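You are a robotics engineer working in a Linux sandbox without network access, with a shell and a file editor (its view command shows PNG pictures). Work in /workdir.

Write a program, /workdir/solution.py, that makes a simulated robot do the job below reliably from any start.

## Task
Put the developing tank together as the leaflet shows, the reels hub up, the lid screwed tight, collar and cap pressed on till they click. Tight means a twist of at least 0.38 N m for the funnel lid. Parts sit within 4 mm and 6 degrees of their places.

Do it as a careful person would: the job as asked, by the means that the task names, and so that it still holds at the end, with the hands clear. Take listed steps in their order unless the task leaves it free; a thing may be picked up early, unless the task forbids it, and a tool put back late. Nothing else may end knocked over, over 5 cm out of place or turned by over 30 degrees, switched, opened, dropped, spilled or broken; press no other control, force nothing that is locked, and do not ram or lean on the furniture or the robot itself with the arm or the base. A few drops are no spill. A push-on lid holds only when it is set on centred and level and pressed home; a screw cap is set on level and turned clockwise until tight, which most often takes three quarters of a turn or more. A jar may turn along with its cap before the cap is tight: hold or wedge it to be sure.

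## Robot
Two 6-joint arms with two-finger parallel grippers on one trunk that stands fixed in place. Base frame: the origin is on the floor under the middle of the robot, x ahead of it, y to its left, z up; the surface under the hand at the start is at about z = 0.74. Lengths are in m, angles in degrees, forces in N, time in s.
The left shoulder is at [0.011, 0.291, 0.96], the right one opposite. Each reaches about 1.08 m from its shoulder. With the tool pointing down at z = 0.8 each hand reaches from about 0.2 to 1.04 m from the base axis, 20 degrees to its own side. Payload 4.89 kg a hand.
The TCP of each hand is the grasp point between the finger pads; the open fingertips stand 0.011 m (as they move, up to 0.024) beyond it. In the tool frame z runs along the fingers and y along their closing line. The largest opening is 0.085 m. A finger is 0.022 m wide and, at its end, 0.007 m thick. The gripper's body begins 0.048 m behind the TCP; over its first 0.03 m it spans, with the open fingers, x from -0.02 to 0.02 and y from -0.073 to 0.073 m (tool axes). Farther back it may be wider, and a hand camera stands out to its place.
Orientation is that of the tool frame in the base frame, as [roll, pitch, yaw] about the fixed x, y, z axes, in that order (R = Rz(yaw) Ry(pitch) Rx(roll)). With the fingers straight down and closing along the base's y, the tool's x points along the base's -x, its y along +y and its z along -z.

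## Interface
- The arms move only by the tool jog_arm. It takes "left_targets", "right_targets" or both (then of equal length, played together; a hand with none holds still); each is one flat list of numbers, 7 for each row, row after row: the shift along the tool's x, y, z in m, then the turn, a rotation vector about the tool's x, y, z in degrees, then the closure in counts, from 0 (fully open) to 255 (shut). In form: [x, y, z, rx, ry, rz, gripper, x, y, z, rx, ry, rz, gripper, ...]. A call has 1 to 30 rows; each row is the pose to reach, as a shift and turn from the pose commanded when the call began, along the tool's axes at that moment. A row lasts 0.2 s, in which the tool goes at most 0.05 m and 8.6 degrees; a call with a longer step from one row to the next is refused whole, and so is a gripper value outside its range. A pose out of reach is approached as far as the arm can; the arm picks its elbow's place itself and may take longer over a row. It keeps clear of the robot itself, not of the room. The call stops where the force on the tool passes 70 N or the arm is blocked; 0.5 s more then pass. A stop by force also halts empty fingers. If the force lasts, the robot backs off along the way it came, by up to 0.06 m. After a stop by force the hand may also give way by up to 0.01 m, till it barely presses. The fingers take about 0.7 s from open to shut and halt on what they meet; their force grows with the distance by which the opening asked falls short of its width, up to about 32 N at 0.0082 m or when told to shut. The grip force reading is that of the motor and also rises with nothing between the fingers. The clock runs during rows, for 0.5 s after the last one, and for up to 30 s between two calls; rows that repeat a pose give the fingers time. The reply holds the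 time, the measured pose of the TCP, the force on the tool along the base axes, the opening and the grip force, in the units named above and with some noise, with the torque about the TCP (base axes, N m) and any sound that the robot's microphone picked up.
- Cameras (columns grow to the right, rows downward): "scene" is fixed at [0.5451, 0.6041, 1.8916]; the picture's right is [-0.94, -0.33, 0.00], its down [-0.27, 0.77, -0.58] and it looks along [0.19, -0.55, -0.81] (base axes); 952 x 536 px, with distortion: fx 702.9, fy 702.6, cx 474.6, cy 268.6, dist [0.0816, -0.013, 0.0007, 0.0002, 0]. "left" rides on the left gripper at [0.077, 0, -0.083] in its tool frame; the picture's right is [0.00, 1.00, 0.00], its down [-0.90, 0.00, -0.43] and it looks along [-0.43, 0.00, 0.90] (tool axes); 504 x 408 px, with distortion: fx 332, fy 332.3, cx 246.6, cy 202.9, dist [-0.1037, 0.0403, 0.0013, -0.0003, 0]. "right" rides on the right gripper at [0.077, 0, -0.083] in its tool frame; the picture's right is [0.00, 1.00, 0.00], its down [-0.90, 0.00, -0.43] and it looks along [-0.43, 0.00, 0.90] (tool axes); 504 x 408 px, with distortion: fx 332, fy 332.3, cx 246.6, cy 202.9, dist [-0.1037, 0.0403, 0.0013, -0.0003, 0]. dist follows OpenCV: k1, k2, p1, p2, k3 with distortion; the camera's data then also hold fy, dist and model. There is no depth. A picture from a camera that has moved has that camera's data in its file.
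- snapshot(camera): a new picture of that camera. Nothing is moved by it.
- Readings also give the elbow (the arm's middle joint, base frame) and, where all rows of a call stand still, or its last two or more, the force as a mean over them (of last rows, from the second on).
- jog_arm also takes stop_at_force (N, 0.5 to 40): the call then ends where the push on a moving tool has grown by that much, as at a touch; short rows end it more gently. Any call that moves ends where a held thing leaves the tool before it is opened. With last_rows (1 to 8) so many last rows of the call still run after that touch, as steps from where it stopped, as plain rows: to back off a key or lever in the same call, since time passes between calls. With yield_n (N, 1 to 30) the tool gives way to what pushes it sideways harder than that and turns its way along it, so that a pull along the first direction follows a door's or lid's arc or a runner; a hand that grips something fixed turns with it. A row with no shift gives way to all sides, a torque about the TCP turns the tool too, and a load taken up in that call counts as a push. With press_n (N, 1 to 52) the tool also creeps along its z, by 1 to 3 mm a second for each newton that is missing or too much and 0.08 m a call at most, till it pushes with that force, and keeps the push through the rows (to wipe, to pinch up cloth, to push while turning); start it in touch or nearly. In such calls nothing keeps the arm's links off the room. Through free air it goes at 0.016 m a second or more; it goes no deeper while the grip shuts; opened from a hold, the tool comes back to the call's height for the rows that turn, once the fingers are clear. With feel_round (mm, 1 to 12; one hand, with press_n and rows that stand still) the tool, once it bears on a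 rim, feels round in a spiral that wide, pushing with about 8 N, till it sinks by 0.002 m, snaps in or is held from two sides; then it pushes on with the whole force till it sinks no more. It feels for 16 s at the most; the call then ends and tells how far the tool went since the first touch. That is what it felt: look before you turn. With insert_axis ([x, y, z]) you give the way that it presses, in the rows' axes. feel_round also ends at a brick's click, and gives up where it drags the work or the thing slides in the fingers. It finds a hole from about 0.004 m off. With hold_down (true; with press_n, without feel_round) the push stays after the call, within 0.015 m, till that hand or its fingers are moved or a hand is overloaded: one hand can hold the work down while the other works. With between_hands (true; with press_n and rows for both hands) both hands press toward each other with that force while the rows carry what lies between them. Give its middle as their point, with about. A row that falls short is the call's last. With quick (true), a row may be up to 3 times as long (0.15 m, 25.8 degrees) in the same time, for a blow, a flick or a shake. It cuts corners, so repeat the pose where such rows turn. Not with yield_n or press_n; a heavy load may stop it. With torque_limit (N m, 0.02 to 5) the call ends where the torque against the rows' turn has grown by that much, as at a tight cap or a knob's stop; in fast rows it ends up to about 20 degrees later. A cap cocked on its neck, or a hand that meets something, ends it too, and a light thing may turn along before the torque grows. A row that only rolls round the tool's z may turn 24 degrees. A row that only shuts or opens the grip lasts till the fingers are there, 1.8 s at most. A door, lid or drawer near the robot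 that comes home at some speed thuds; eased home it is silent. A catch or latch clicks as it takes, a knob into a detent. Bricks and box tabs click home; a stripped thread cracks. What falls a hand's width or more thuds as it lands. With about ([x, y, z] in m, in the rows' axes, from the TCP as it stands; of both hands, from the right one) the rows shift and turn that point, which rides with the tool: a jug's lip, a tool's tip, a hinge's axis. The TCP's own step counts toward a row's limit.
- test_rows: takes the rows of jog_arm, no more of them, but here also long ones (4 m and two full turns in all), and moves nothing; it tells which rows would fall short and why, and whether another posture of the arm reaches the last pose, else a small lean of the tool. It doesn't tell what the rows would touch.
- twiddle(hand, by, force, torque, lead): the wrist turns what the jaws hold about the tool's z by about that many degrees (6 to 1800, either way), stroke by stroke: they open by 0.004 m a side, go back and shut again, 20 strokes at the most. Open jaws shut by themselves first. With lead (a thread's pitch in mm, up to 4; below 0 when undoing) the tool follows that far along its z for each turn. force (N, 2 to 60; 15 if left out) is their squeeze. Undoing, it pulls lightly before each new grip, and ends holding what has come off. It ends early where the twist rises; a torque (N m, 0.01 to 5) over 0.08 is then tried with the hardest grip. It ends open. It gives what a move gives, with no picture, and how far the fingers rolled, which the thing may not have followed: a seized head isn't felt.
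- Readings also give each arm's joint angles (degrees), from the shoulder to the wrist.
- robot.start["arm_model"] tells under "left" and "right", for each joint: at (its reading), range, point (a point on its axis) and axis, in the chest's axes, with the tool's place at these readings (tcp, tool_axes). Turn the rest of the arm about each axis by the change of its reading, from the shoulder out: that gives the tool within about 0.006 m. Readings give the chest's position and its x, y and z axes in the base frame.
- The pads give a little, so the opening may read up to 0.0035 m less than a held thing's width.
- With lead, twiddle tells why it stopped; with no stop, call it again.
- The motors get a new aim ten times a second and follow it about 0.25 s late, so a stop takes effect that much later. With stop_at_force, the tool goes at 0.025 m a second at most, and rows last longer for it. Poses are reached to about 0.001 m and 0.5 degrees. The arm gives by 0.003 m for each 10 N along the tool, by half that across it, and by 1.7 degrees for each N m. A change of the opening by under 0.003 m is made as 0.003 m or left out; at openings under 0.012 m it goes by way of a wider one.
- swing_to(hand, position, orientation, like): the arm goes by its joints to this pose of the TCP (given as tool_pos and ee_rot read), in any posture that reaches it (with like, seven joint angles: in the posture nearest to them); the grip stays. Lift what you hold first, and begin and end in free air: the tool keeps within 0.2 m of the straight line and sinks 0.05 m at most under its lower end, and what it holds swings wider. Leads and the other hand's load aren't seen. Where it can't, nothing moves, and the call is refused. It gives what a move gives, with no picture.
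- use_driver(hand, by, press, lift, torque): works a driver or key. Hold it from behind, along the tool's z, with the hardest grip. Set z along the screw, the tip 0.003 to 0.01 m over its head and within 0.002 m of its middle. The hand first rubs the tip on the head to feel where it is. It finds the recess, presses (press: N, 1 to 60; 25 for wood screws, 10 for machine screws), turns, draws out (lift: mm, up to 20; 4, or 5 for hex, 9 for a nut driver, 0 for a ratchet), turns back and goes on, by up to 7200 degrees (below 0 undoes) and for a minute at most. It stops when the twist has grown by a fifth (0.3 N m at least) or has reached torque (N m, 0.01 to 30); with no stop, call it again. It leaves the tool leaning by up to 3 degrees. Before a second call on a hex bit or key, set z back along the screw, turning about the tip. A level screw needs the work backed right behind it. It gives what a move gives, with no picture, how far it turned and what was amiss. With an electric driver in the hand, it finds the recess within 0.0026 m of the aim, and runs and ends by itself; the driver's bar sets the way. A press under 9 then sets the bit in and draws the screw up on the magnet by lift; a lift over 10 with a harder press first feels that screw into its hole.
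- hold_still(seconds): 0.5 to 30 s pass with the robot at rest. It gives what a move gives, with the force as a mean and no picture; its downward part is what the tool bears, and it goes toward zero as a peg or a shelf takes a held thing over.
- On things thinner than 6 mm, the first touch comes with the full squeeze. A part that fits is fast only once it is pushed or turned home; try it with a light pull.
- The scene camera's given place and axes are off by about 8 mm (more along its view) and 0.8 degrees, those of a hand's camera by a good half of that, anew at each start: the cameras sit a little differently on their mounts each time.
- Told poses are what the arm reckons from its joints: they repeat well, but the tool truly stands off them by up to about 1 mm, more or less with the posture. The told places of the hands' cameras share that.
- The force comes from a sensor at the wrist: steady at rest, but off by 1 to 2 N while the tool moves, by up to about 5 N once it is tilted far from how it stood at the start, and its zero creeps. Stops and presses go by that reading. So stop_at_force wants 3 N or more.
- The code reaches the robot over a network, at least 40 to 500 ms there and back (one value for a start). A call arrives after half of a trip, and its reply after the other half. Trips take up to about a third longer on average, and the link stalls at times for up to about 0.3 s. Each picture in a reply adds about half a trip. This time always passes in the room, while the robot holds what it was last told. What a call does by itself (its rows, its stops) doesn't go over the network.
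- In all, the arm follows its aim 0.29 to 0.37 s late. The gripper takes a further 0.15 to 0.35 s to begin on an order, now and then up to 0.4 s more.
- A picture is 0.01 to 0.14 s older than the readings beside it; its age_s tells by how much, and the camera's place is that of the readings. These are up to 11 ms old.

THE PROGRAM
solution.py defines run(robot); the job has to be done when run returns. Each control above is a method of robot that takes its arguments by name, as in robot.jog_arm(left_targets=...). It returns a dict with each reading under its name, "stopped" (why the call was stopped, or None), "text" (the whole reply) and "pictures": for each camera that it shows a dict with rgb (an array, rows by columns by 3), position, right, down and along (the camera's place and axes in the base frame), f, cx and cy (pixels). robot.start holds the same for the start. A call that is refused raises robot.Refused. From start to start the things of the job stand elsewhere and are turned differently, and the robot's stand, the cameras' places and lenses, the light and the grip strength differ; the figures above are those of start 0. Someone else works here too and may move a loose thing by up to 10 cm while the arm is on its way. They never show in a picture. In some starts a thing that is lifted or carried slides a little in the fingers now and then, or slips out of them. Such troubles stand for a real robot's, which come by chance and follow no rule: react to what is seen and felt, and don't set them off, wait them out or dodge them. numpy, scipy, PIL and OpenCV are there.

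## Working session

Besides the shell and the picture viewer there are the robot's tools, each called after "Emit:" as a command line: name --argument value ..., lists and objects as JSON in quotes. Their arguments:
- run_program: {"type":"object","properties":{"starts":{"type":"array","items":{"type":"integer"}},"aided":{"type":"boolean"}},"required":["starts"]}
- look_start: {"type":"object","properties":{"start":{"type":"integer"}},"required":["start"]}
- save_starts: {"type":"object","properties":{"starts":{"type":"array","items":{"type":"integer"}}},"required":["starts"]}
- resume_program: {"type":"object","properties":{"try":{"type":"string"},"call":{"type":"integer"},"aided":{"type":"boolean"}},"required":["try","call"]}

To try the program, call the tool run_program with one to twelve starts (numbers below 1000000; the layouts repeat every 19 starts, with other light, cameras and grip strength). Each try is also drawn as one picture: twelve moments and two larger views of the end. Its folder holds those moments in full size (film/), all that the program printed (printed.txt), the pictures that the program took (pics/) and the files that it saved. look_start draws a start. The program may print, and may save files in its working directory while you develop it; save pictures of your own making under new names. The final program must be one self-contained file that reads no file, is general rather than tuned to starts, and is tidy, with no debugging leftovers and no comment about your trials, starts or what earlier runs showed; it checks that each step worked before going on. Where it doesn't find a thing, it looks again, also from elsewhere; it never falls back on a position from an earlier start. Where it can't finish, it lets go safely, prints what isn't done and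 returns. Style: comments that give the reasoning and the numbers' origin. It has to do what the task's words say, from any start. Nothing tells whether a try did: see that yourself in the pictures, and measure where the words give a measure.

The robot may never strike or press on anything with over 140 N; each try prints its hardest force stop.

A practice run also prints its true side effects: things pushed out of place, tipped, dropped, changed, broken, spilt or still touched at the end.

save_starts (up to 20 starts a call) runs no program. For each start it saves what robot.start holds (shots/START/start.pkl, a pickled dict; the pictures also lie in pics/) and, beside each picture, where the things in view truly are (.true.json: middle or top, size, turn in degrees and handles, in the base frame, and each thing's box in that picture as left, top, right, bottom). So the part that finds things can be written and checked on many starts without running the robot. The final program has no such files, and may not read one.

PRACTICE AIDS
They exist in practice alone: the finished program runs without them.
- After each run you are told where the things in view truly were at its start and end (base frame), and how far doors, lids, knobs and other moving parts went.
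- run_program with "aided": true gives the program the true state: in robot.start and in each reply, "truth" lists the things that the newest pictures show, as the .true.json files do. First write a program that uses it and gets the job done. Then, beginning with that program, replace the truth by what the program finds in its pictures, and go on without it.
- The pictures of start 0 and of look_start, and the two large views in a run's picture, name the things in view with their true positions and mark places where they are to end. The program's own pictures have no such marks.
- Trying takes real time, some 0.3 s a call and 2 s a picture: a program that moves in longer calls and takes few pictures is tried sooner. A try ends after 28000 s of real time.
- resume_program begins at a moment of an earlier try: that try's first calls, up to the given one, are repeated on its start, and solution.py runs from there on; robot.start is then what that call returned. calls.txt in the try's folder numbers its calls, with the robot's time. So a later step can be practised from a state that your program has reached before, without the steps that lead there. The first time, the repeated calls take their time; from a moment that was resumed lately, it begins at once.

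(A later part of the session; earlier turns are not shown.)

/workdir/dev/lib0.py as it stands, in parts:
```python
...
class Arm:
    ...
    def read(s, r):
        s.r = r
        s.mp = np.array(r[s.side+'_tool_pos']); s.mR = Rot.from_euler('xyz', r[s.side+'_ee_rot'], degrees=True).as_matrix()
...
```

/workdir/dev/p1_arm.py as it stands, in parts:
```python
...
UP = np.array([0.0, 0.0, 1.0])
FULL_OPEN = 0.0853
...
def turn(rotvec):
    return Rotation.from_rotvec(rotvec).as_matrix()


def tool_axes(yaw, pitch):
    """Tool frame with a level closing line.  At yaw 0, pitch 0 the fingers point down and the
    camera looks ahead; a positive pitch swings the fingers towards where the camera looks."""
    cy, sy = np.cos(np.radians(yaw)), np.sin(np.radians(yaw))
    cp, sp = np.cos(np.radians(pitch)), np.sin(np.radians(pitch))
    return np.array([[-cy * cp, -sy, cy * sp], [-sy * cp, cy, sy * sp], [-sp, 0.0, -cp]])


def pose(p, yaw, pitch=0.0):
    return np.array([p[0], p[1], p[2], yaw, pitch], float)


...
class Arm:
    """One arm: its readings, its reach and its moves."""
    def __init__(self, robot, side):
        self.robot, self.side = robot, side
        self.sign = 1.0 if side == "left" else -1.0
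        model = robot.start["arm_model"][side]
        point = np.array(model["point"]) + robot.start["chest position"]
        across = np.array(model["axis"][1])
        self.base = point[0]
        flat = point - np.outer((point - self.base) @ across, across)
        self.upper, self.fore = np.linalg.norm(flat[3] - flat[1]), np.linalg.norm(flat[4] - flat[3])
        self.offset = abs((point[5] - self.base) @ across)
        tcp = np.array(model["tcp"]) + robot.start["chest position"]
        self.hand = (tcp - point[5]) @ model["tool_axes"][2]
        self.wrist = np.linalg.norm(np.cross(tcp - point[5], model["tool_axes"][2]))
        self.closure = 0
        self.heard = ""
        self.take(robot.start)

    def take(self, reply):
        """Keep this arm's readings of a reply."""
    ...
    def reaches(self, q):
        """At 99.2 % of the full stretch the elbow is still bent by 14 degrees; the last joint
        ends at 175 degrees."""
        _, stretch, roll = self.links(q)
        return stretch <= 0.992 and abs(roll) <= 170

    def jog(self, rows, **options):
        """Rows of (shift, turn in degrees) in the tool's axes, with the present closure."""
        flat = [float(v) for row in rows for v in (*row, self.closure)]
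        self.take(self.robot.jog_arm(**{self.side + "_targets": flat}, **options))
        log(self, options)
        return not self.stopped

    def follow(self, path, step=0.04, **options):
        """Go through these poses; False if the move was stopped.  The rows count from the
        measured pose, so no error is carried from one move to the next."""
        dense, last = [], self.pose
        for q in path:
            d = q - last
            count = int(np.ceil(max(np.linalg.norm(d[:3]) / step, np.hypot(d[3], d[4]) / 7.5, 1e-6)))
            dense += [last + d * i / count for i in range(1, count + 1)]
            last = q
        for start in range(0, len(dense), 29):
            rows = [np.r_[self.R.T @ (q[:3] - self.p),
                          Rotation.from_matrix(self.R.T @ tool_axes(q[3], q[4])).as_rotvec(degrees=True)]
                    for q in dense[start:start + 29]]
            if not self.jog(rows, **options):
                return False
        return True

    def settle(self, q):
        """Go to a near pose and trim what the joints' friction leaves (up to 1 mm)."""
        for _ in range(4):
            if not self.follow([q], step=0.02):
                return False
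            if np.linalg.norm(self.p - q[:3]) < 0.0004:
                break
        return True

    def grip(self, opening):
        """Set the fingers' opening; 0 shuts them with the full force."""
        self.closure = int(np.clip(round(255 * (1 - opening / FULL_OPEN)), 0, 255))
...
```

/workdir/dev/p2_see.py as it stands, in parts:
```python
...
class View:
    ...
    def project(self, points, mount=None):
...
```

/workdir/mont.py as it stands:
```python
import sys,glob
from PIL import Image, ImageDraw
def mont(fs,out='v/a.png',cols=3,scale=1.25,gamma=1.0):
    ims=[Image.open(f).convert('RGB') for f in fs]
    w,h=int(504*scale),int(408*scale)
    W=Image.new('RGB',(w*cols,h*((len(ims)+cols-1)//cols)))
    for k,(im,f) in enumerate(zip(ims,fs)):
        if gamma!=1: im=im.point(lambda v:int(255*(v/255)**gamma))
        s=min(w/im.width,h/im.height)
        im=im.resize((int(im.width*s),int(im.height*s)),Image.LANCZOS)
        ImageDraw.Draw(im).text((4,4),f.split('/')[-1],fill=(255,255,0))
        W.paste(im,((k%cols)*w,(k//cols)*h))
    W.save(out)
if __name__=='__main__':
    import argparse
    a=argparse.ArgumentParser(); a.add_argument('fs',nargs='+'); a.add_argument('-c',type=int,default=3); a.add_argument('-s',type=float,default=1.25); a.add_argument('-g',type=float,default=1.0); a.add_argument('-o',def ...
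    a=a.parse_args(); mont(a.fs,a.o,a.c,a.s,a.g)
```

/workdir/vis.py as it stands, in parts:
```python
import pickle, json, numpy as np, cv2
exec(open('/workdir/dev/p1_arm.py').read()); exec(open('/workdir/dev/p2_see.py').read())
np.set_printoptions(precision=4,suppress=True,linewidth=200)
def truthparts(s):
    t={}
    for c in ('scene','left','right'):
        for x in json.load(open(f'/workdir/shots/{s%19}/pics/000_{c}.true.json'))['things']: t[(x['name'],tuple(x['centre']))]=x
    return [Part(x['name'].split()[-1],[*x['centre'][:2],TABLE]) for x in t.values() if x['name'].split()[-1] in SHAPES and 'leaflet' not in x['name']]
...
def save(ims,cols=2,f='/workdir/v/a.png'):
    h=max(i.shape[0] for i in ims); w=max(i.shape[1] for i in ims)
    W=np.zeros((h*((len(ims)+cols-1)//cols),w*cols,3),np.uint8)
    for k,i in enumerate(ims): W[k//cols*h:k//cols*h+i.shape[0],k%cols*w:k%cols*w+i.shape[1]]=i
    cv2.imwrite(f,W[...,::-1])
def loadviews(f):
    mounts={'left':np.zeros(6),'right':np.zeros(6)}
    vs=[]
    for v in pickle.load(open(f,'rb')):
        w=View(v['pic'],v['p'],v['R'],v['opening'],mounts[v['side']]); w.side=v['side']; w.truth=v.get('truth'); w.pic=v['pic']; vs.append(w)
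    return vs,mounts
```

View /workdir/start0/pics/000_scene.png

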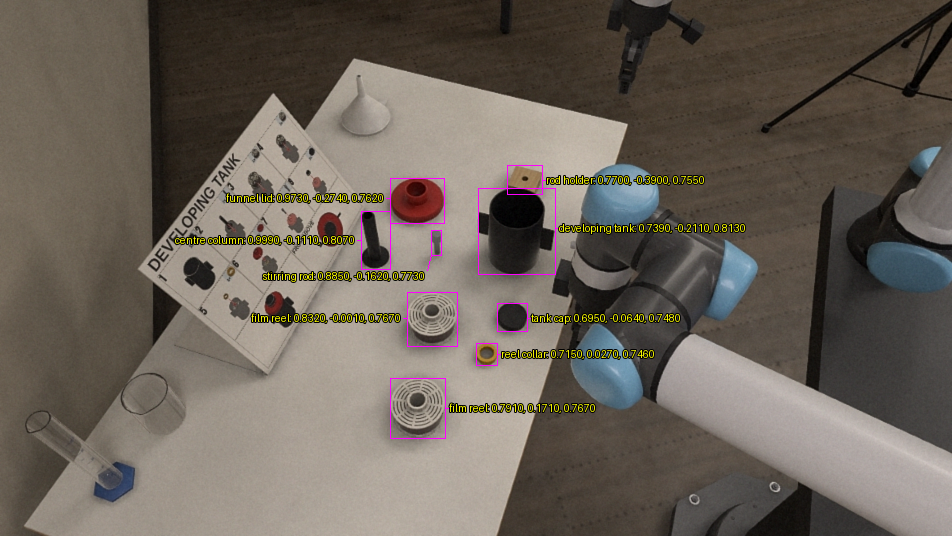

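```bash
cd /workdir; python3 - <<'E'
import json
for s in range(19):
    t={}
    for c in ('scene','left','right'):
        for x in json.load(open(f'shots/{s}/pics/000_{c}.true.json'))['things']: t[(x['name'],tuple(x['centre']))]=x
    print(s,' | '.join(f"{x['name'].split()[-1]} {x['centre'][0]:.2f},{x['centre'][1]:.2f}"+(f" y{x.get('yaw',0):.0f}" if x['name'].split()[-1] in('tank','leaflet') else '') for x in t.values()))
E
```

```text
0 tank 0.74,-0.21 y2 | column 1.00,-0.11 | reel 0.83,-0.00 | reel 0.79,0.17 | rod 0.89,-0.16 | collar 0.71,0.03 | lid 0.97,-0.27 | cap 0.69,-0.06 | holder 0.77,-0.39
1 tank 0.84,-0.06 y-96 | column 0.95,-0.18 | reel 0.84,0.27 | reel 0.77,0.12 | rod 0.81,-0.20 | collar 0.90,0.07 | lid 0.88,-0.36 | cap 0.66,-0.10
2 tank 0.89,0.18 y6 | column 0.88,0.34 | reel 0.70,0.44 | reel 0.73,0.23 | rod 0.90,-0.15 | collar 1.01,0.41 | lid 0.79,0.03 | cap 0.69,-0.22 | holder 0.77,-0.19
3 tank 0.80,-0.11 y82 | column 0.94,-0.04 | reel 0.91,0.33 | reel 0.88,0.11 | rod 0.67,-0.31 | collar 0.75,-0.28 | lid 0.91,-0.36 | cap 0.67,-0.05 | holder 0.77,-0.39
4 tank 0.81,-0.01 y-13 | column 0.74,0.34 | reel 0.80,0.21 | reel 0.97,0.15 | rod 0.71,-0.17 | collar 0.94,-0.03 | lid 0.90,-0.22 | cap 0.91,-0.43 | holder 0.82,-0.34
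5 tank 0.77,0.02 y-169 | column 0.97,-0.13 | reel 0.91,0.34 | reel 0.69,0.28 | rod 0.94,-0.40 | collar 0.98,0.02 | lid 0.80,-0.16 | cap 0.68,-0.19 | holder 0.77,-0.39
6 tank 0.73,-0.12 y173 | column 0.89,0.16 | reel 0.95,-0.06 | reel 0.87,0.32 | rod 0.66,-0.34 | collar 0.74,0.13 | lid 0.89,-0.27 | cap 0.69,-0.24
7 tank 0.68,-0.05 y-73 | column 0.89,-0.06 | reel 0.86,0.20 | reel 0.73,0.30 | rod 0.78,-0.22 | collar 0.91,0.35 | lid 0.92,-0.26 | cap 0.86,0.06 | holder 0.78,-0.26
8 tank 0.71,-0.06 y-87 | column 0.91,0.20 | reel 0.86,0.40 | reel 0.87,0.07 | rod 0.82,-0.22 | collar 0.80,0.30 | lid 0.91,-0.12 | cap 0.67,0.13 | holder 0.77,-0.29
9 tank 0.88,0.21 y13 | column 0.67,0.13 | reel 0.90,0.49 | reel 0.73,0.48 | rod 0.81,0.06 | collar 0.91,0.38 | lid 0.89,-0.08 | cap 0.72,0.02 | holder 0.77,-0.19
10 tank 0.85,0.07 y-143 | column 0.69,0.01 | reel 0.90,0.24 | reel 0.77,0.34 | rod 0.95,-0.27 | collar 0.77,-0.07 | lid 0.84,-0.19 | cap 0.71,-0.17 | holder 0.77,-0.34
11 tank 0.80,0.11 y113 | column 0.67,0.02 | reel 0.99,0.44 | reel 0.77,0.37 | rod 0.91,-0.28 | collar 0.66,-0.09 | lid 0.87,-0.16 | cap 0.70,-0.20
12 tank 0.90,-0.12 y19 | column 0.91,0.07 | reel 0.90,0.34 | reel 0.70,0.10 | rod 0.86,-0.40 | collar 0.83,0.01 | lid 0.85,-0.28 | cap 0.71,-0.15 | holder 0.82,-0.40
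13 tank 0.92,0.20 y-170 | column 0.78,0.14 | reel 0.88,0.42 | reel 0.70,0.38 | rod 0.83,-0.37 | collar 0.76,-0.02 | lid 0.91,0.01 | cap 0.84,-0.18 | holder 0.77,-0.29
14 tank 0.88,-0.05 y-179 | column 0.84,0.07 | reel 0.92,0.33 | reel 0.73,-0.04 | rod 0.89,-0.35 | collar 0.95,0.19 | lid 0.91,-0.24 | cap 0.69,-0.16 | holder 0.77,-0.39
15 tank 0.76,0.17 y-148 | column 0.70,0.45 | reel 1.09,0.30 | reel 0.94,0.18 | rod 0.85,-0.24 | collar 0.96,0.34 | lid 0.79,-0.04 | cap 0.67,-0.10 | holder 0.77,-0.24
16 tank 0.87,-0.01 y11 | column 0.67,0.10 | reel 0.96,0.30 | reel 0.70,0.30 | rod 0.73,-0.10 | collar 0.69,0.01 | lid 0.91,-0.19 | cap 0.76,0.20 | holder 0.77,-0.29
17 tank 0.92,0.24 y153 | column 0.73,0.03 | reel 0.72,0.17 | reel 1.03,0.06 | rod 0.69,-0.16 | collar 1.01,0.36 | lid 0.88,0.07 | cap 0.90,-0.04
18 tank 0.86,0.07 y-60 | column 1.02,0.07 | reel 0.90,0.32 | reel 0.72,0.25 | rod 0.91,-0.28 | collar 0.72,-0.10 | lid 0.88,-0.16 | cap 1.06,-0.07 | holder 0.82,-0.29
```

```bash
cd /workdir; python3 mont.py runs/004_start8/pics/0{05,10,15,20,25,32,36,40,44}_left.png -c 3 -s 1.2 -g 0.6 -o v/a.png; python3 mont.py runs/005_start8/pics/{052,057,061,069,076,081,085,089,094,099,104,108}_left.png -c 4 -s 0.95 -g 0.6 -o v/b.png; sed -n 1,60p runs/010_start8/calls.txt | cut -c1-150
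```

```text
1 1.8 s jog_arm
2 5.0 s jog_arm
3 6.7 s jog_arm
4 7.0 s snapshot
5 11.1 s jog_arm
6 12.2 s jog_arm
7 13.9 s jog_arm
8 14.2 s snapshot
9 17.4 s jog_arm
10 18.5 s jog_arm
11 20.2 s jog_arm
12 20.5 s snapshot
13 23.3 s jog_arm
14 24.4 s jog_arm
15 26.1 s jog_arm
16 26.4 s snapshot
17 28.9 s jog_arm
18 30.0 s jog_arm
19 31.7 s jog_arm
20 32.0 s snapshot
21 34.6 s jog_arm
22 35.8 s jog_arm
23 37.5 s jog_arm
24 40.0 s jog_arm
25 40.3 s snapshot
26 41.6 s jog_arm
27 43.4 s jog_arm
28 44.7 s jog_arm
29 45.0 s snapshot
30 47.1 s jog_arm
31 49.6 s jog_arm
32 49.9 s snapshot
33 51.8 s jog_arm
34 55.5 s jog_arm
35 55.8 s snapshot
36 57.5 s jog_arm
37 59.0 s jog_arm
38 60.9 s jog_arm
39 63.6 s jog_arm
40 64.9 s jog_arm
41 65.2 s snapshot
42 66.5 s jog_arm
43 68.2 s jog_arm
44 69.5 s jog_arm
45 69.8 s snapshot
46 71.6 s jog_arm
47 75.1 s jog_arm
48 75.4 s snapshot
49 79.5 s jog_arm
50 83.1 s jog_arm
51 83.4 s snapshot
52 84.6 s jog_arm
53 86.1 s jog_arm
54 86.5 s snapshot
55 88.3 s jog_arm
56 88.7 s snapshot
57 90.7 s jog_arm
58 92.6 s jog_arm
59 93.9 s jog_arm
60 94.2 s snapshot
```

View /workdir/v/a.png

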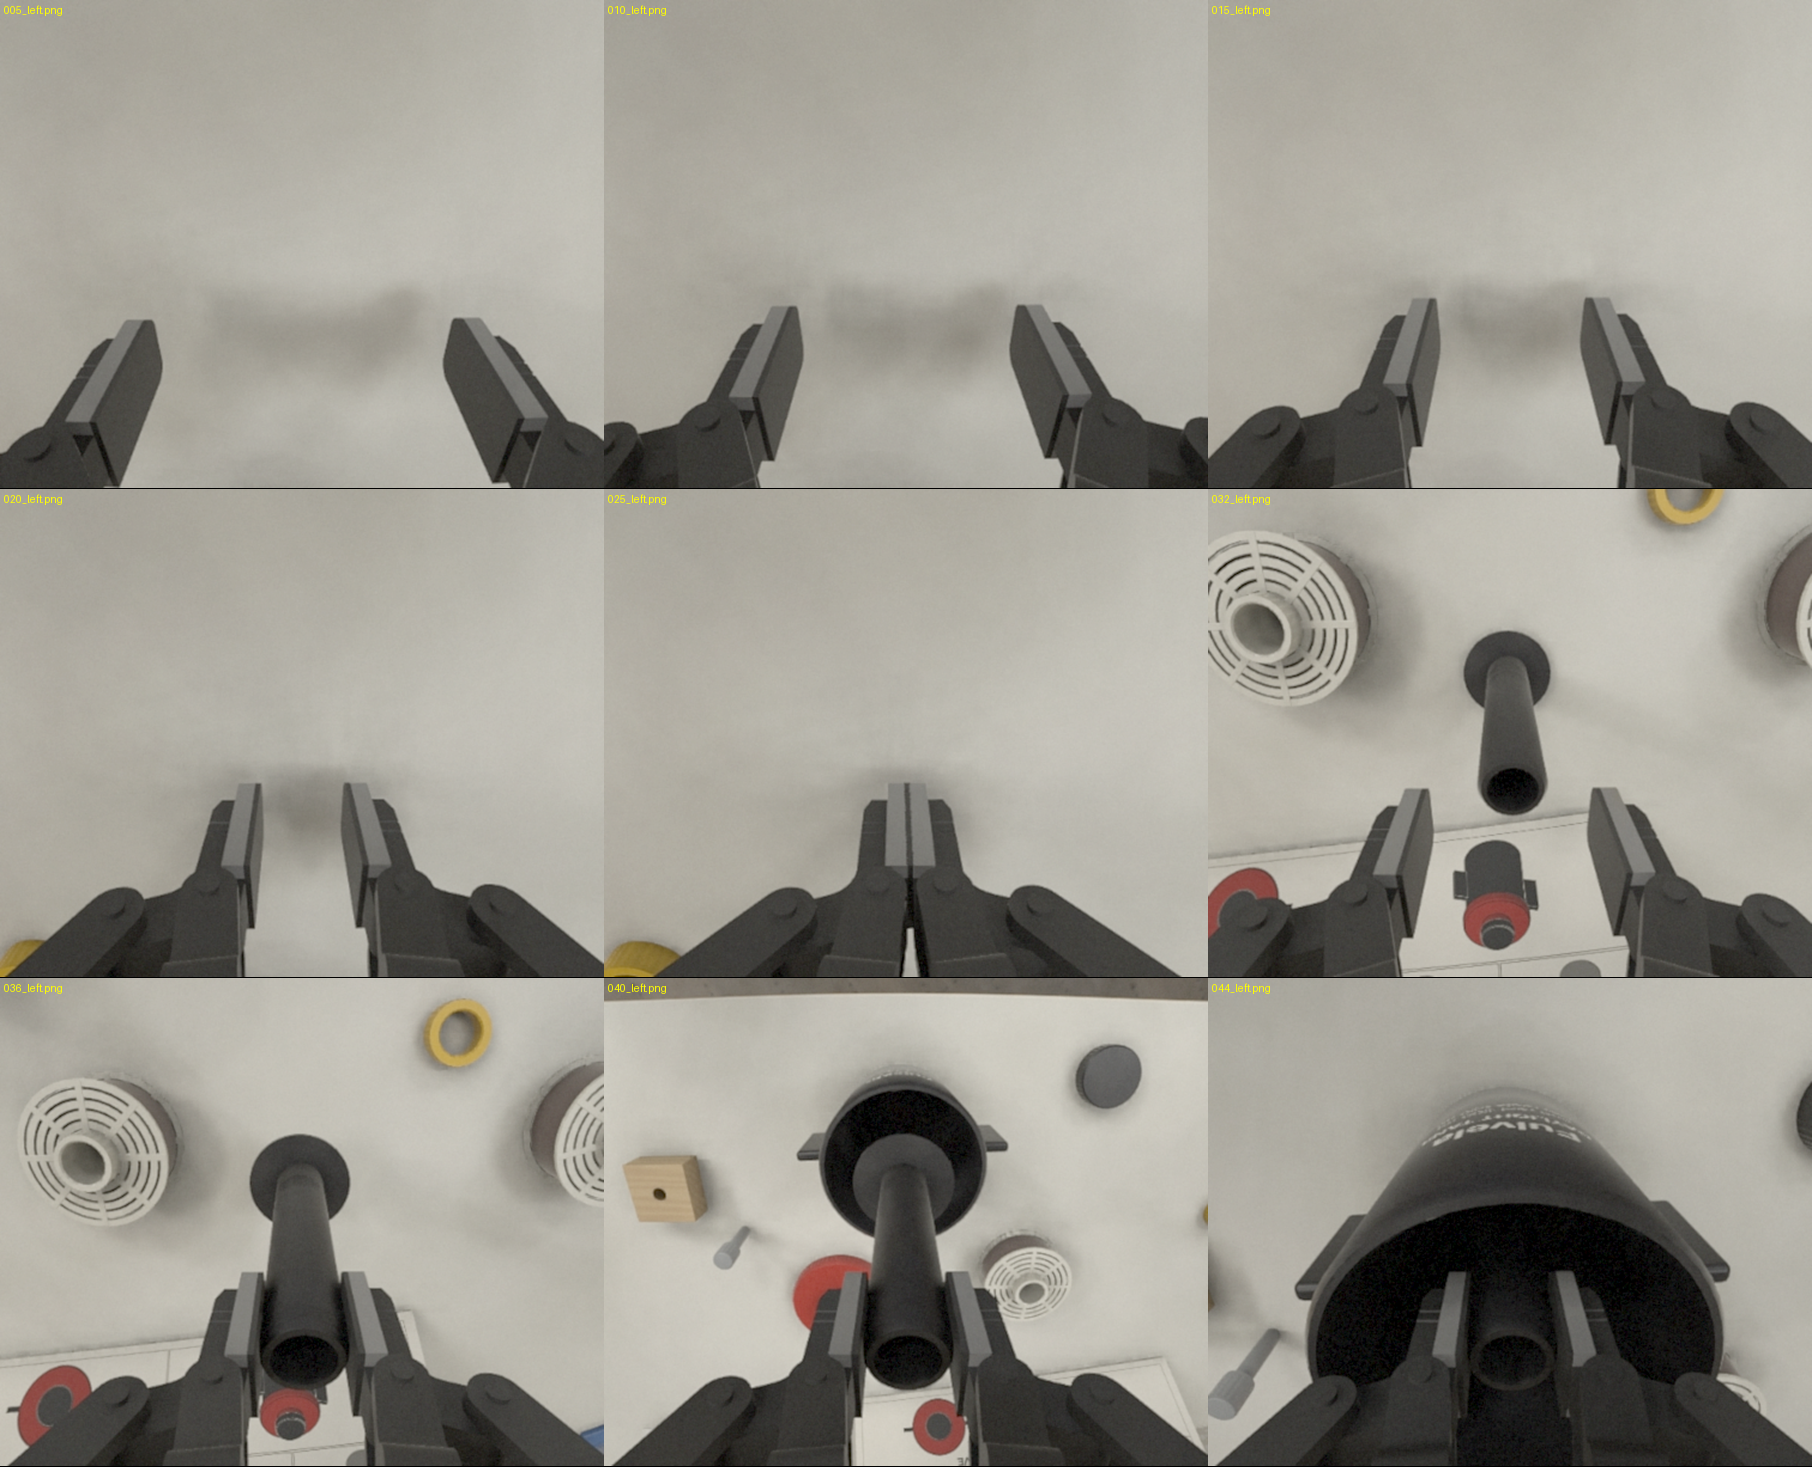

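View /workdir/v/b.png

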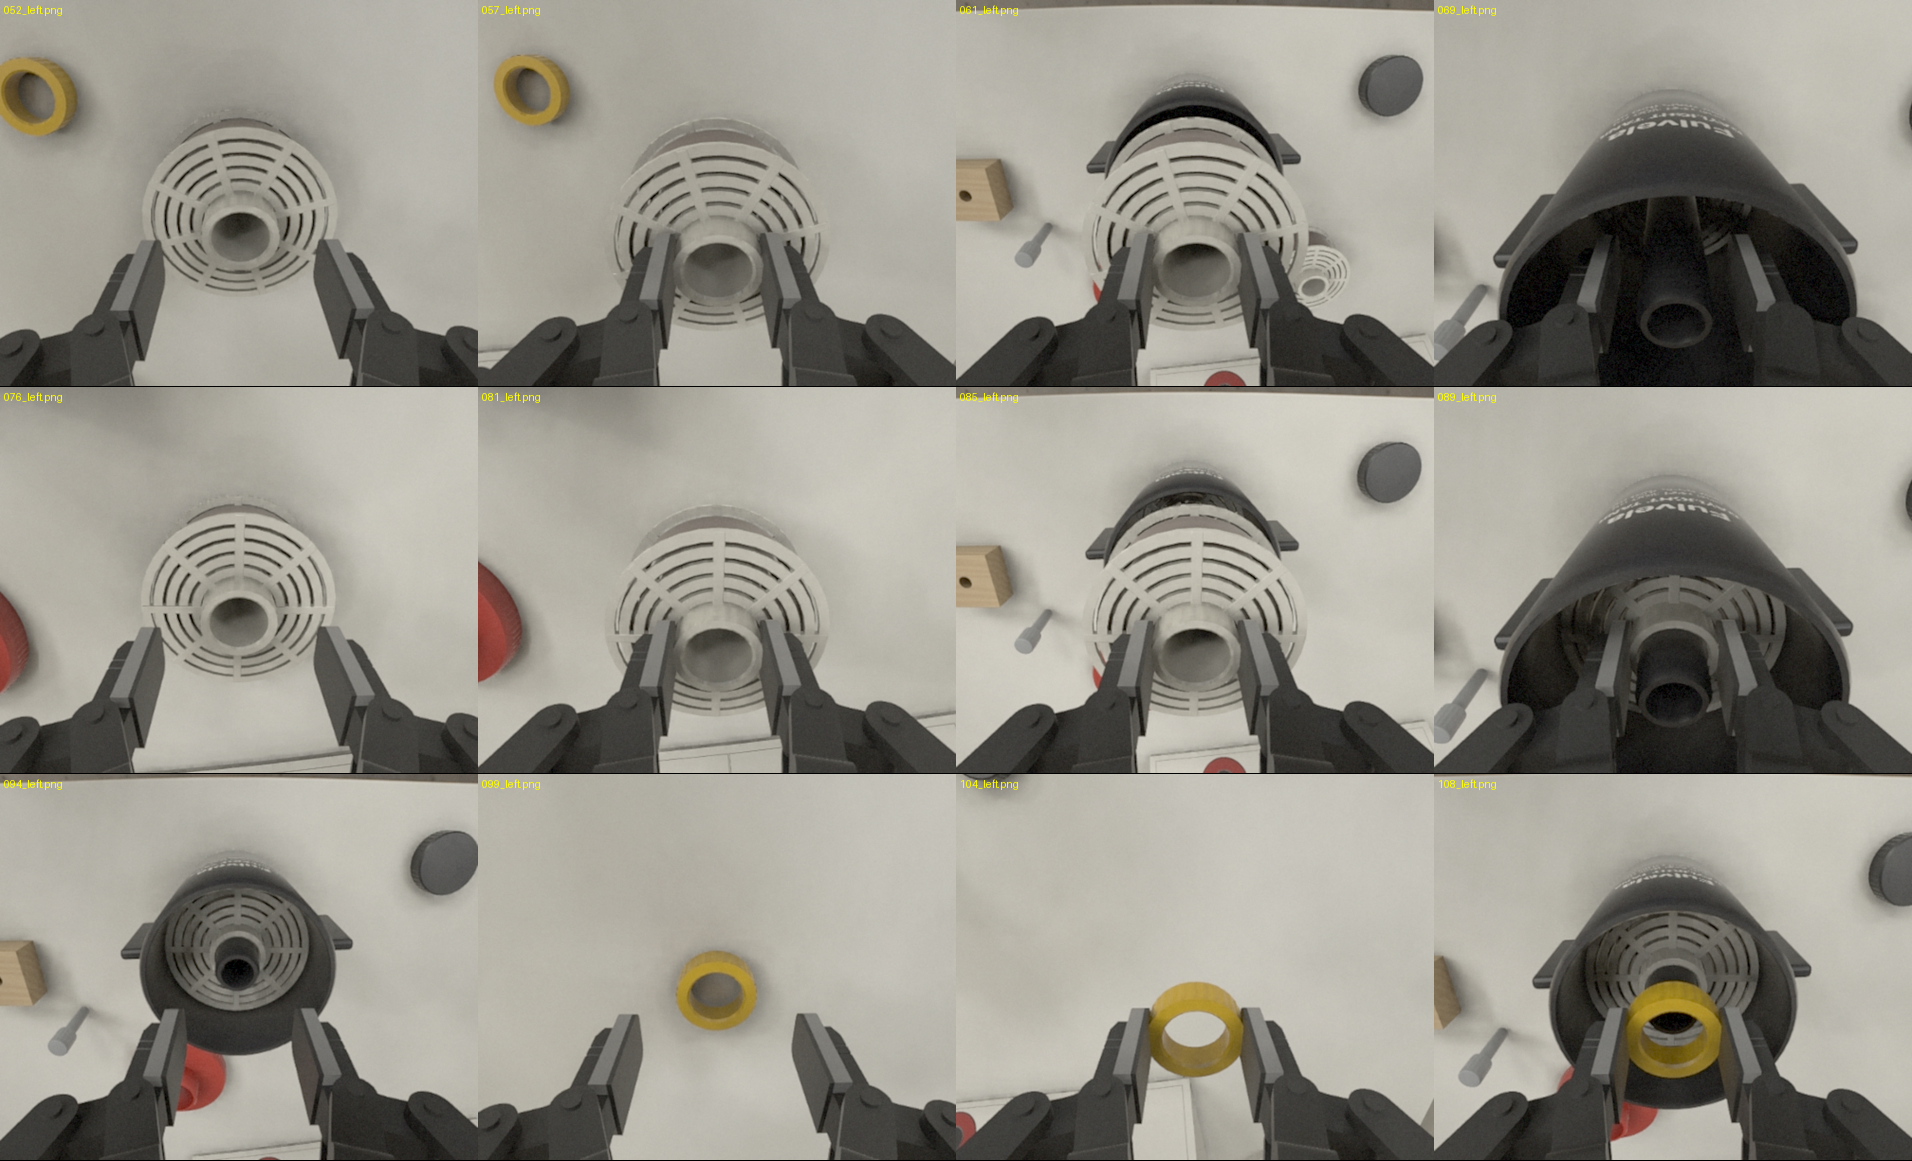

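```bash
cd /workdir; python3 mont.py runs/004_start8/pics/047_left.png runs/005_start8/pics/071_left.png runs/006_start8/pics/{128_left,133_right,140_right,143_right}.png runs/010_start8/pics/{226,234,238,241,247,253,255,258,262,277}_right.png -c 4 -s 0.95 -g 0.6 -o v/b.png; cat runs/010_start8/pics/226_right.json
```

```text
{"position": [0.6335, -0.0577, 1.0468], "right": [-0.0033, 1.0, 0.0002], "down": [0.9038, 0.0029, 0.428], "along": [0.428, 0.0016, -0.9038], "f": 332.0, "cx": 246.6, "cy": 202.9, "fy": 332.3, "dist": [-0.1037, 0.0403, 0.0013, -0.0003, 0], "model": "radial", "age_s": 0.037}
```

View /workdir/v/b.png

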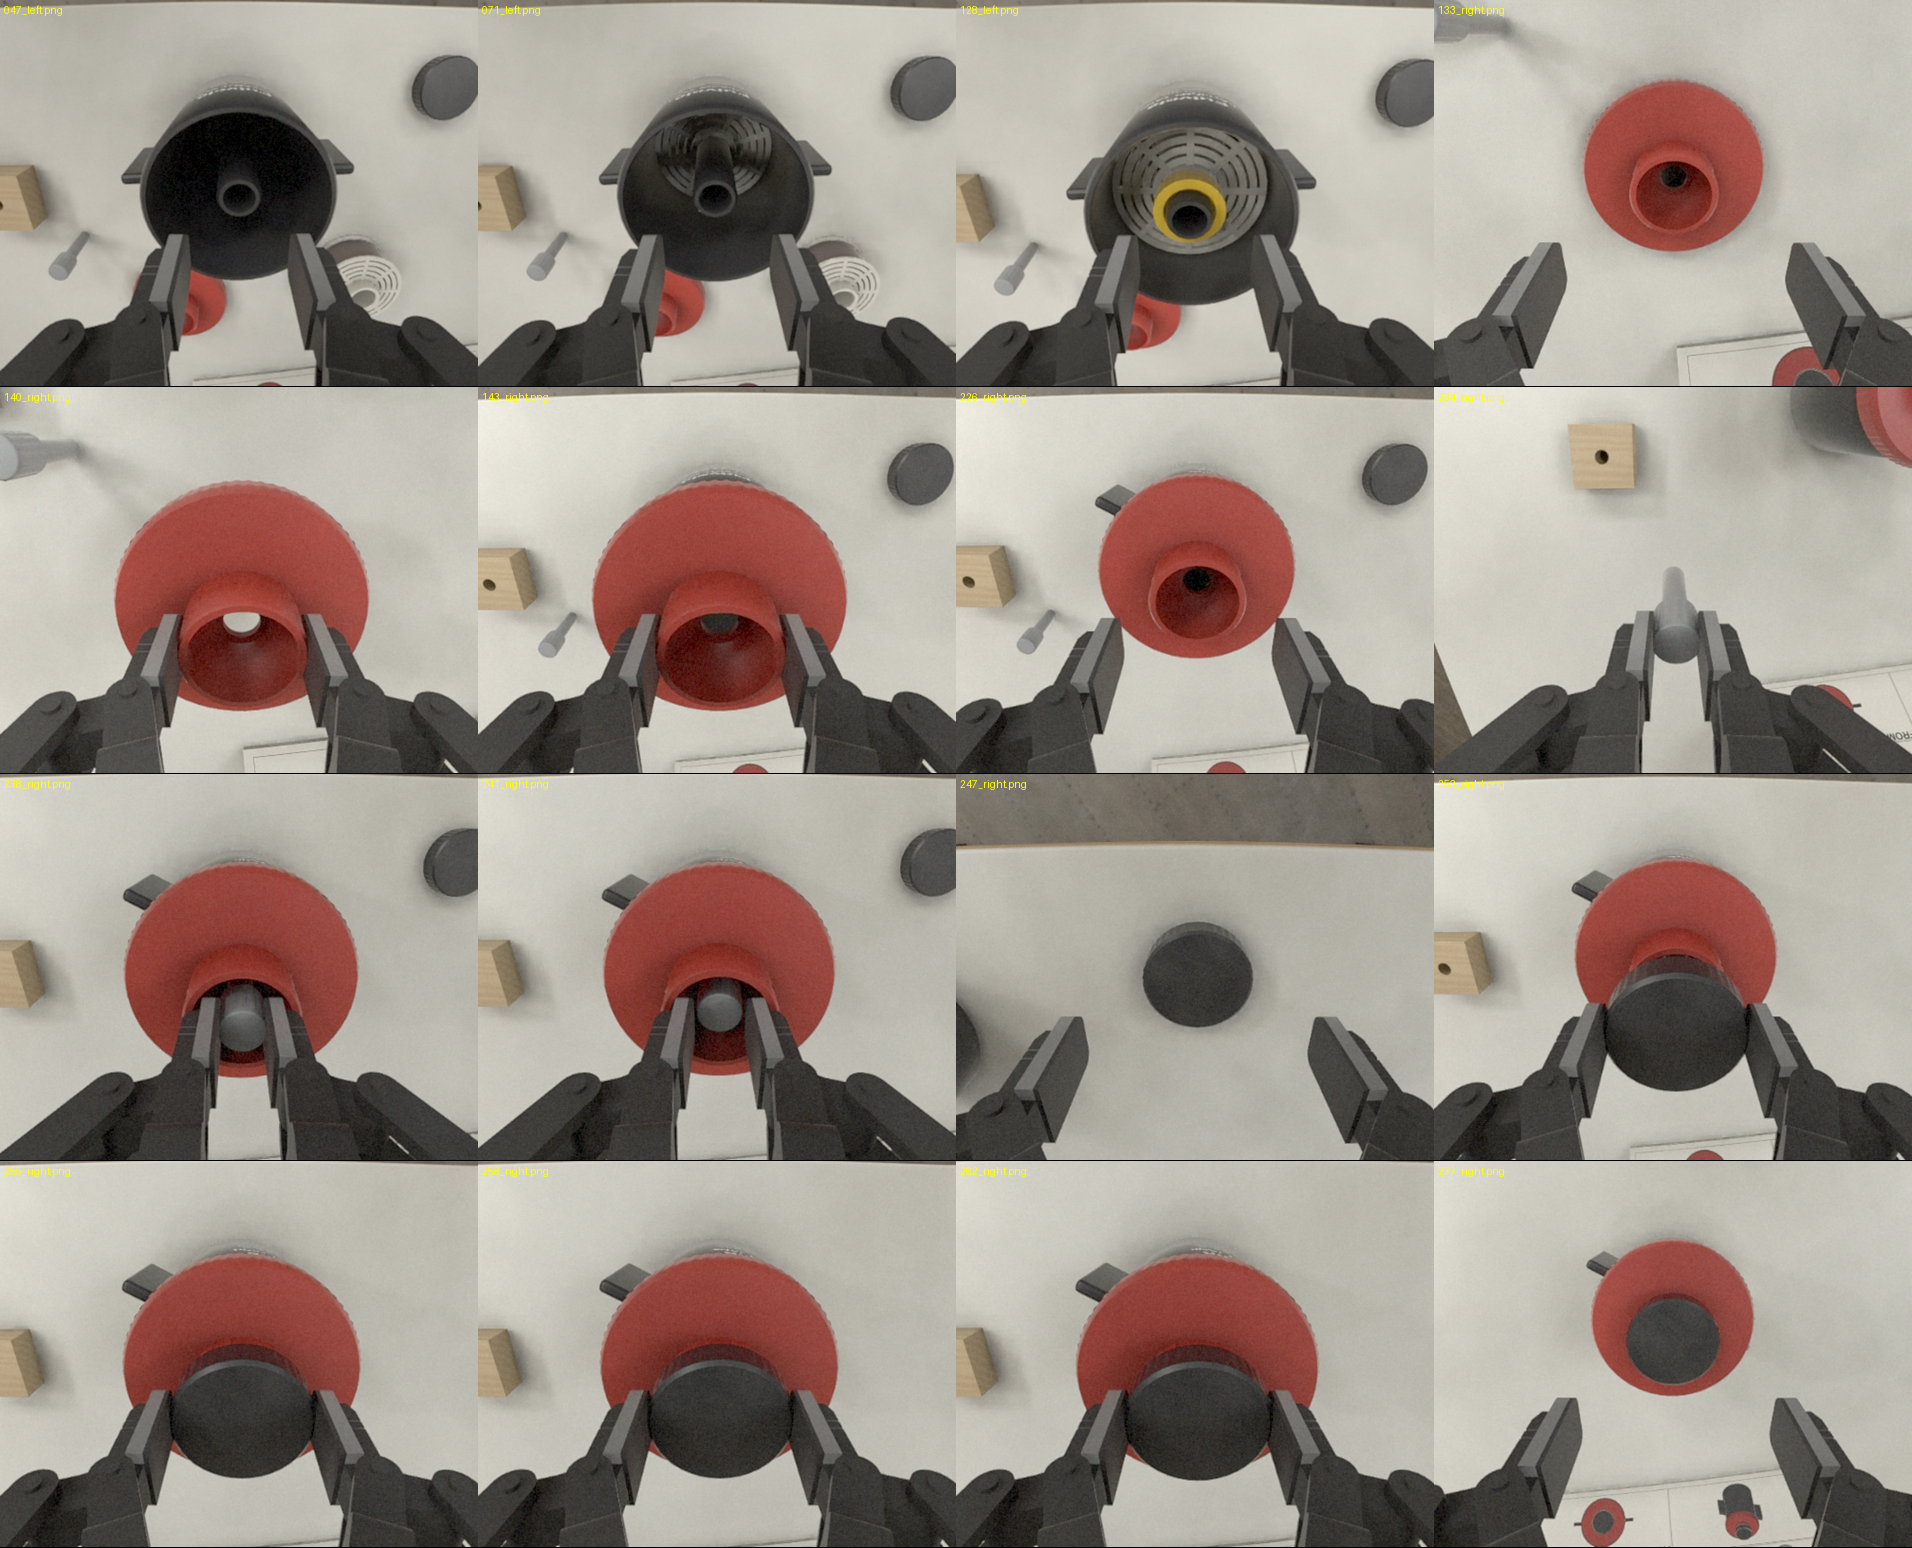

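```bash
cd /workdir; python3 - <<'E'
s=open('dev/p1_arm.py').read()
i=s.index('    def jog(self, rows')
s=s[:i]+'''    def jog(self, rows, **options):
        """Run rows of (place, axes); False if the move was stopped.  The robot counts rows from
        the pose last commanded, which it doesn't tell.  So that pose is tracked: after a plain
        move it is the last row, drawn a little towards the reading, and else the reading."""
        p, R = self.aim
        flat = [float(v) for row_p, row_R in rows
                for v in (*R.T @ (row_p - p), *Rotation.from_matrix(R.T @ row_R).as_rotvec(degrees=True), self.closure)]
        self.take(self.robot.jog_arm(**{self.side + "_targets": flat}, **options))
        p, R = rows[-1]
        shift, twist = self.p - p, Rotation.from_matrix(R.T @ self.R).as_rotvec()
        plain = not self.stopped and "press_n" not in options
        share = 0.3 if plain and np.linalg.norm(shift) < 0.0015 and np.linalg.norm(twist) < 0.015 else 1.0
        self.aim = p + share * shift, R @ turn(share * twist)
        log(self, options)
        return not self.stopped

    def follow(self, path, step=0.04, **options):
        """Go through these poses; False if the move was stopped."""
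        dense, last = [], self.pose
        for q in path:
            d = q - last
            count = int(np.ceil(max(np.linalg.norm(d[:3]) / step, np.hypot(d[3], d[4]) / 7.5, 1e-6)))
            dense += [last + d * i / count for i in range(1, count + 1)]
            last = q
        rows = [(q[:3], tool_axes(q[3], q[4])) for q in dense]
        return all(self.jog(rows[i:i + 30], **options) for i in range(0, len(rows), 30))

    def grip(self, opening):
        """Set the fingers' opening; 0 shuts them with the full force."""
        self.closure = int(np.clip(round(255 * (1 - opening / FULL_OPEN)), 0, 255))
        self.jog([self.aim])

    def picture(self):
        return self.robot.snapshot(camera=self.side)["pictures"][self.side]
'''
s=s.replace('''        self.take(robot.start)
''','''        self.take(robot.start)
        self.aim = self.p, self.R
''')
open('dev/p1_arm.py','w').write(s)
E
cat > dev/dbg.py <<'E'

np.set_printoptions(precision=4, suppress=True, linewidth=200)
LOG = open('log.txt', 'a', buffering=1)
def note(*a): print(*a, file=LOG)
def log(a, o):
    note('   ', a.side[0], a.pose.round(4), 'F', a.force, 'T', a.torque, 'op', a.opening, o or '', (a.stopped or '')[:110], a.heard)
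E
cat > dev/e11.py <<'E'
import pickle
def run(robot):
    L,Rt=Arm(robot,'left'),Arm(robot,'right')
    out=[]
    def snap(a,tag):
        r=robot.snapshot(camera=a.side)
        out.append(dict(side=a.side,pic=r['pictures'][a.side],p=a.p,R=a.R,opening=a.opening,truth=r.get('truth'),tag=tag))
        return r['truth']
    T={}
    for t in robot.start['truth']:
        k=t['name'].split()[-1]
        T.setdefault(k,[]).append(np.array(t['centre']))
    note(T)
    for a in (L,Rt): a.follow([pose((.55,a.sign*.55,1.1),0)])
    for a,items in ((L,[('reel',0,.87),('reel',1,.87),('collar',0,.90),('column',0,.95),('cap',0,.9),('tank',0,.95)]),(Rt,[('lid',0,.90),('rod',0,.90),('tank',0,.96)])):
        for k,i,z in items:
            c=T[k][i]
            for yaw,pitch,w in ((0,0,.085),(-70,0,.06),(80,0,.04),(140*a.sign,-20,.025)):
                R=tool_axes(yaw,pitch)
                q=pose(np.array([c[0],c[1],max(z,.915 if k!='reel' else z)])-R[:,0]*.01,yaw,pitch)
                if not a.reaches(q): note('no reach',k,yaw); continue
                hi=q.copy(); hi[2]=max(.93,q[2]); up=a.pose.copy(); up[2]=max(.93,up[2])
                a.closure=int(round(255*(1-w/FULL_OPEN)))
                a.follow([up,hi,q]); note(k,'err',(a.pose-q).round(4))
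                snap(a,k)
        up=a.pose.copy(); up[2]=.96
        a.follow([up,pose((.55,a.sign*.55,1.1),0)])
    pickle.dump(out,open('views.pkl','wb'))
E
cat dev/p1_arm.py dev/dbg.py dev/e11.py > solution.py
```

```text
(no output)
```

Emit:
run_program --starts '[8]' --aided true

```text
start 8: the program ran to its end; ended at 181 s after 71 calls; force stops 0; side effects: none; picture: runs/012_start8/film.png
truly, at the start (base frame, m): developing tank middle [0.709, -0.057, 0.813], turned -87.0 degrees; centre column middle [0.912, 0.2, 0.807], turned 88.0 degrees; film reel middle [0.859, 0.402, 0.767], turned -164.0 degrees; film reel middle [0.871, 0.075, 0.767], turned 89.0 degrees; stirring rod middle [0.824, -0.223, 0.773], turned -169.0 degrees; reel collar middle [0.803, 0.297, 0.746], turned -38.0 degrees; funnel lid middle [0.912, -0.124, 0.762], turned 15.0 degrees; tank cap middle [0.665, 0.133, 0.748], turned -72.0 degrees; rod holder middle [0.77, -0.29, 0.755], turned -90.0 degrees
truly, at the end (base frame, m): developing tank middle [0.709, -0.057, 0.813], turned -87.0 degrees; centre column middle [0.912, 0.2, 0.807], turned 88.0 degrees; film reel middle [0.859, 0.402, 0.767], turned -164.0 degrees; film reel middle [0.871, 0.075, 0.767], turned 89.0 degrees; stirring rod middle [0.824, -0.223, 0.773], turned -169.0 degrees; reel collar middle [0.803, 0.297, 0.746], turned -38.0 degrees; funnel lid middle [0.912, -0.124, 0.762], turned 15.0 degrees; tank cap middle [0.665, 0.133, 0.748], turned -72.0 degrees
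```

```bash
cd /workdir; grep -E "err|no reach" runs/012_start8/log.txt; cat > t2.py <<'E'
from vis import *
vs,mounts=loadviews('runs/012_start8/views.pkl')
raw=pickle.load(open('runs/012_start8/views.pkl','rb'))
parts=truthparts(8)
ims=[]
for k,(v,r) in enumerate(zip(vs,raw)):
    print(k,r['tag'],end='; ')
def crop(v,p,half,scale):
    c=v.project(p).astype(int); im=(np.clip(v.pic['rgb']/255,0,1)**.6*255).astype(np.uint8)
    im=cv2.copyMakeBorder(im,200,200,200,200,0); c+=200
    return cv2.resize(im[c[1]-half:c[1]+half,c[0]-half:c[0]+half],None,fx=scale,fy=scale,interpolation=cv2.INTER_CUBIC)
P={p.kind:p for p in parts}
sel=[(i,r['tag']) for i,r in enumerate(raw)]
out=[]
for kind,half in (('reel',110),('lid',120),('cap',60),('rod',50),('tank',150),('column',100)):
    i=[i for i,t in sel if t==kind][-1]
    p=min([q for q in parts if q.kind==kind],key=lambda q:np.linalg.norm(q.p-vs[i].tool_p))
    out.append(crop(vs[i],p.p+UP*p.shape.height*.6,half,320/half))
save(out,3)
E
python3 t2.py
```

```text
reel err [-0.0003  0.0006  0.      0.     -0.    ]
reel err [ 0.0001  0.0005  0.0004 -0.1    -0.    ]
reel err [-0.0001  0.0006 -0.0007  0.1002  0.1   ]
reel err [ 0.0002 -0.0003  0.0005 -0.1655 -0.2   ]
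reel err [ 0.0009  0.0002 -0.0002  0.1    -0.    ]
reel err [ 0.0004  0.0002  0.      0.0998 -0.1   ]
reel err [ 0.0004  0.0002  0.     -0.1    -0.2   ]
reel err [ 0.0002 -0.0002 -0.0002  0.1342 -0.    ]
collar err [-0.0004  0.      0.0004  0.2     0.2   ]
collar err [ 0.0002  0.0006  0.     -0.      0.1   ]
collar err [-0.0002 -0.0004  0.0002  0.      0.1   ]
collar err [-0.0002  0.0001  0.0005 -0.1344 -0.1   ]
no reach column 0
column err [-0.     -0.0003  0.0001  0.0998  0.1   ]
column err [ 0.0001 -0.     -0.0004  0.0998 -0.1   ]
column err [-0.0003 -0.      0.      0.0687 -0.1001]
cap err [-0.0002  0.0002  0.0001 -0.1     0.2   ]
cap err [ 0.0001 -0.0005 -0.0001 -0.     -0.    ]
cap err [ 0.0001  0.0007 -0.0005 -0.1    -0.1   ]
cap err [ 0.0001  0.0001 -0.0001 -0.1339  0.2   ]
tank err [ 0.0007 -0.0002  0.0001  0.2    -0.    ]
tank err [ 0.0003  0.0004 -0.0003  0.1    -0.    ]
tank err [ 0.0005 -0.0002 -0.0003 -0.2    -0.1   ]
tank err [ 0.0003 -0.0003 -0.0002  0.1342 -0.    ]
no reach lid 0
no reach lid -70
no reach lid 80
lid err [-0.0008  0.001  -0.0004  0.1319  0.0999]
rod err [-0.0005  0.0006 -0.0004  0.1    -0.    ]
rod err [-0.     -0.     -0.0008 -0.     -0.1   ]
rod err [ 0.0002 -0.     -0.0001  0.2     0.    ]
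rod err [ 0.0001  0.0001  0.     -0.1     0.1   ]
tank err [ 0.0006  0.0004 -0.001  -0.0997 -0.1   ]
tank err [ 0.0001  0.0001 -0.0008  0.0002  0.1   ]
tank err [ 0.0004 -0.0001 -0.0004  0.1998  0.1   ]
tank err [-0.0006  0.0005  0.0003 -0.0342 -0.    ]
0 reel; 1 reel; 2 reel; 3 reel; 4 reel; 5 reel; 6 reel; 7 reel; 8 collar; 9 collar; 10 collar; 11 collar; 12 column; 13 column; 14 column; 15 cap; 16 cap; 17 cap; 18 cap; 19 tank; 20 tank; 21 tank; 22 tank; 23 lid; 24 rod; 25 rod; 26 rod; 27 rod; 28 tank; 29 tank; 30 tank; 31 tank; 
```

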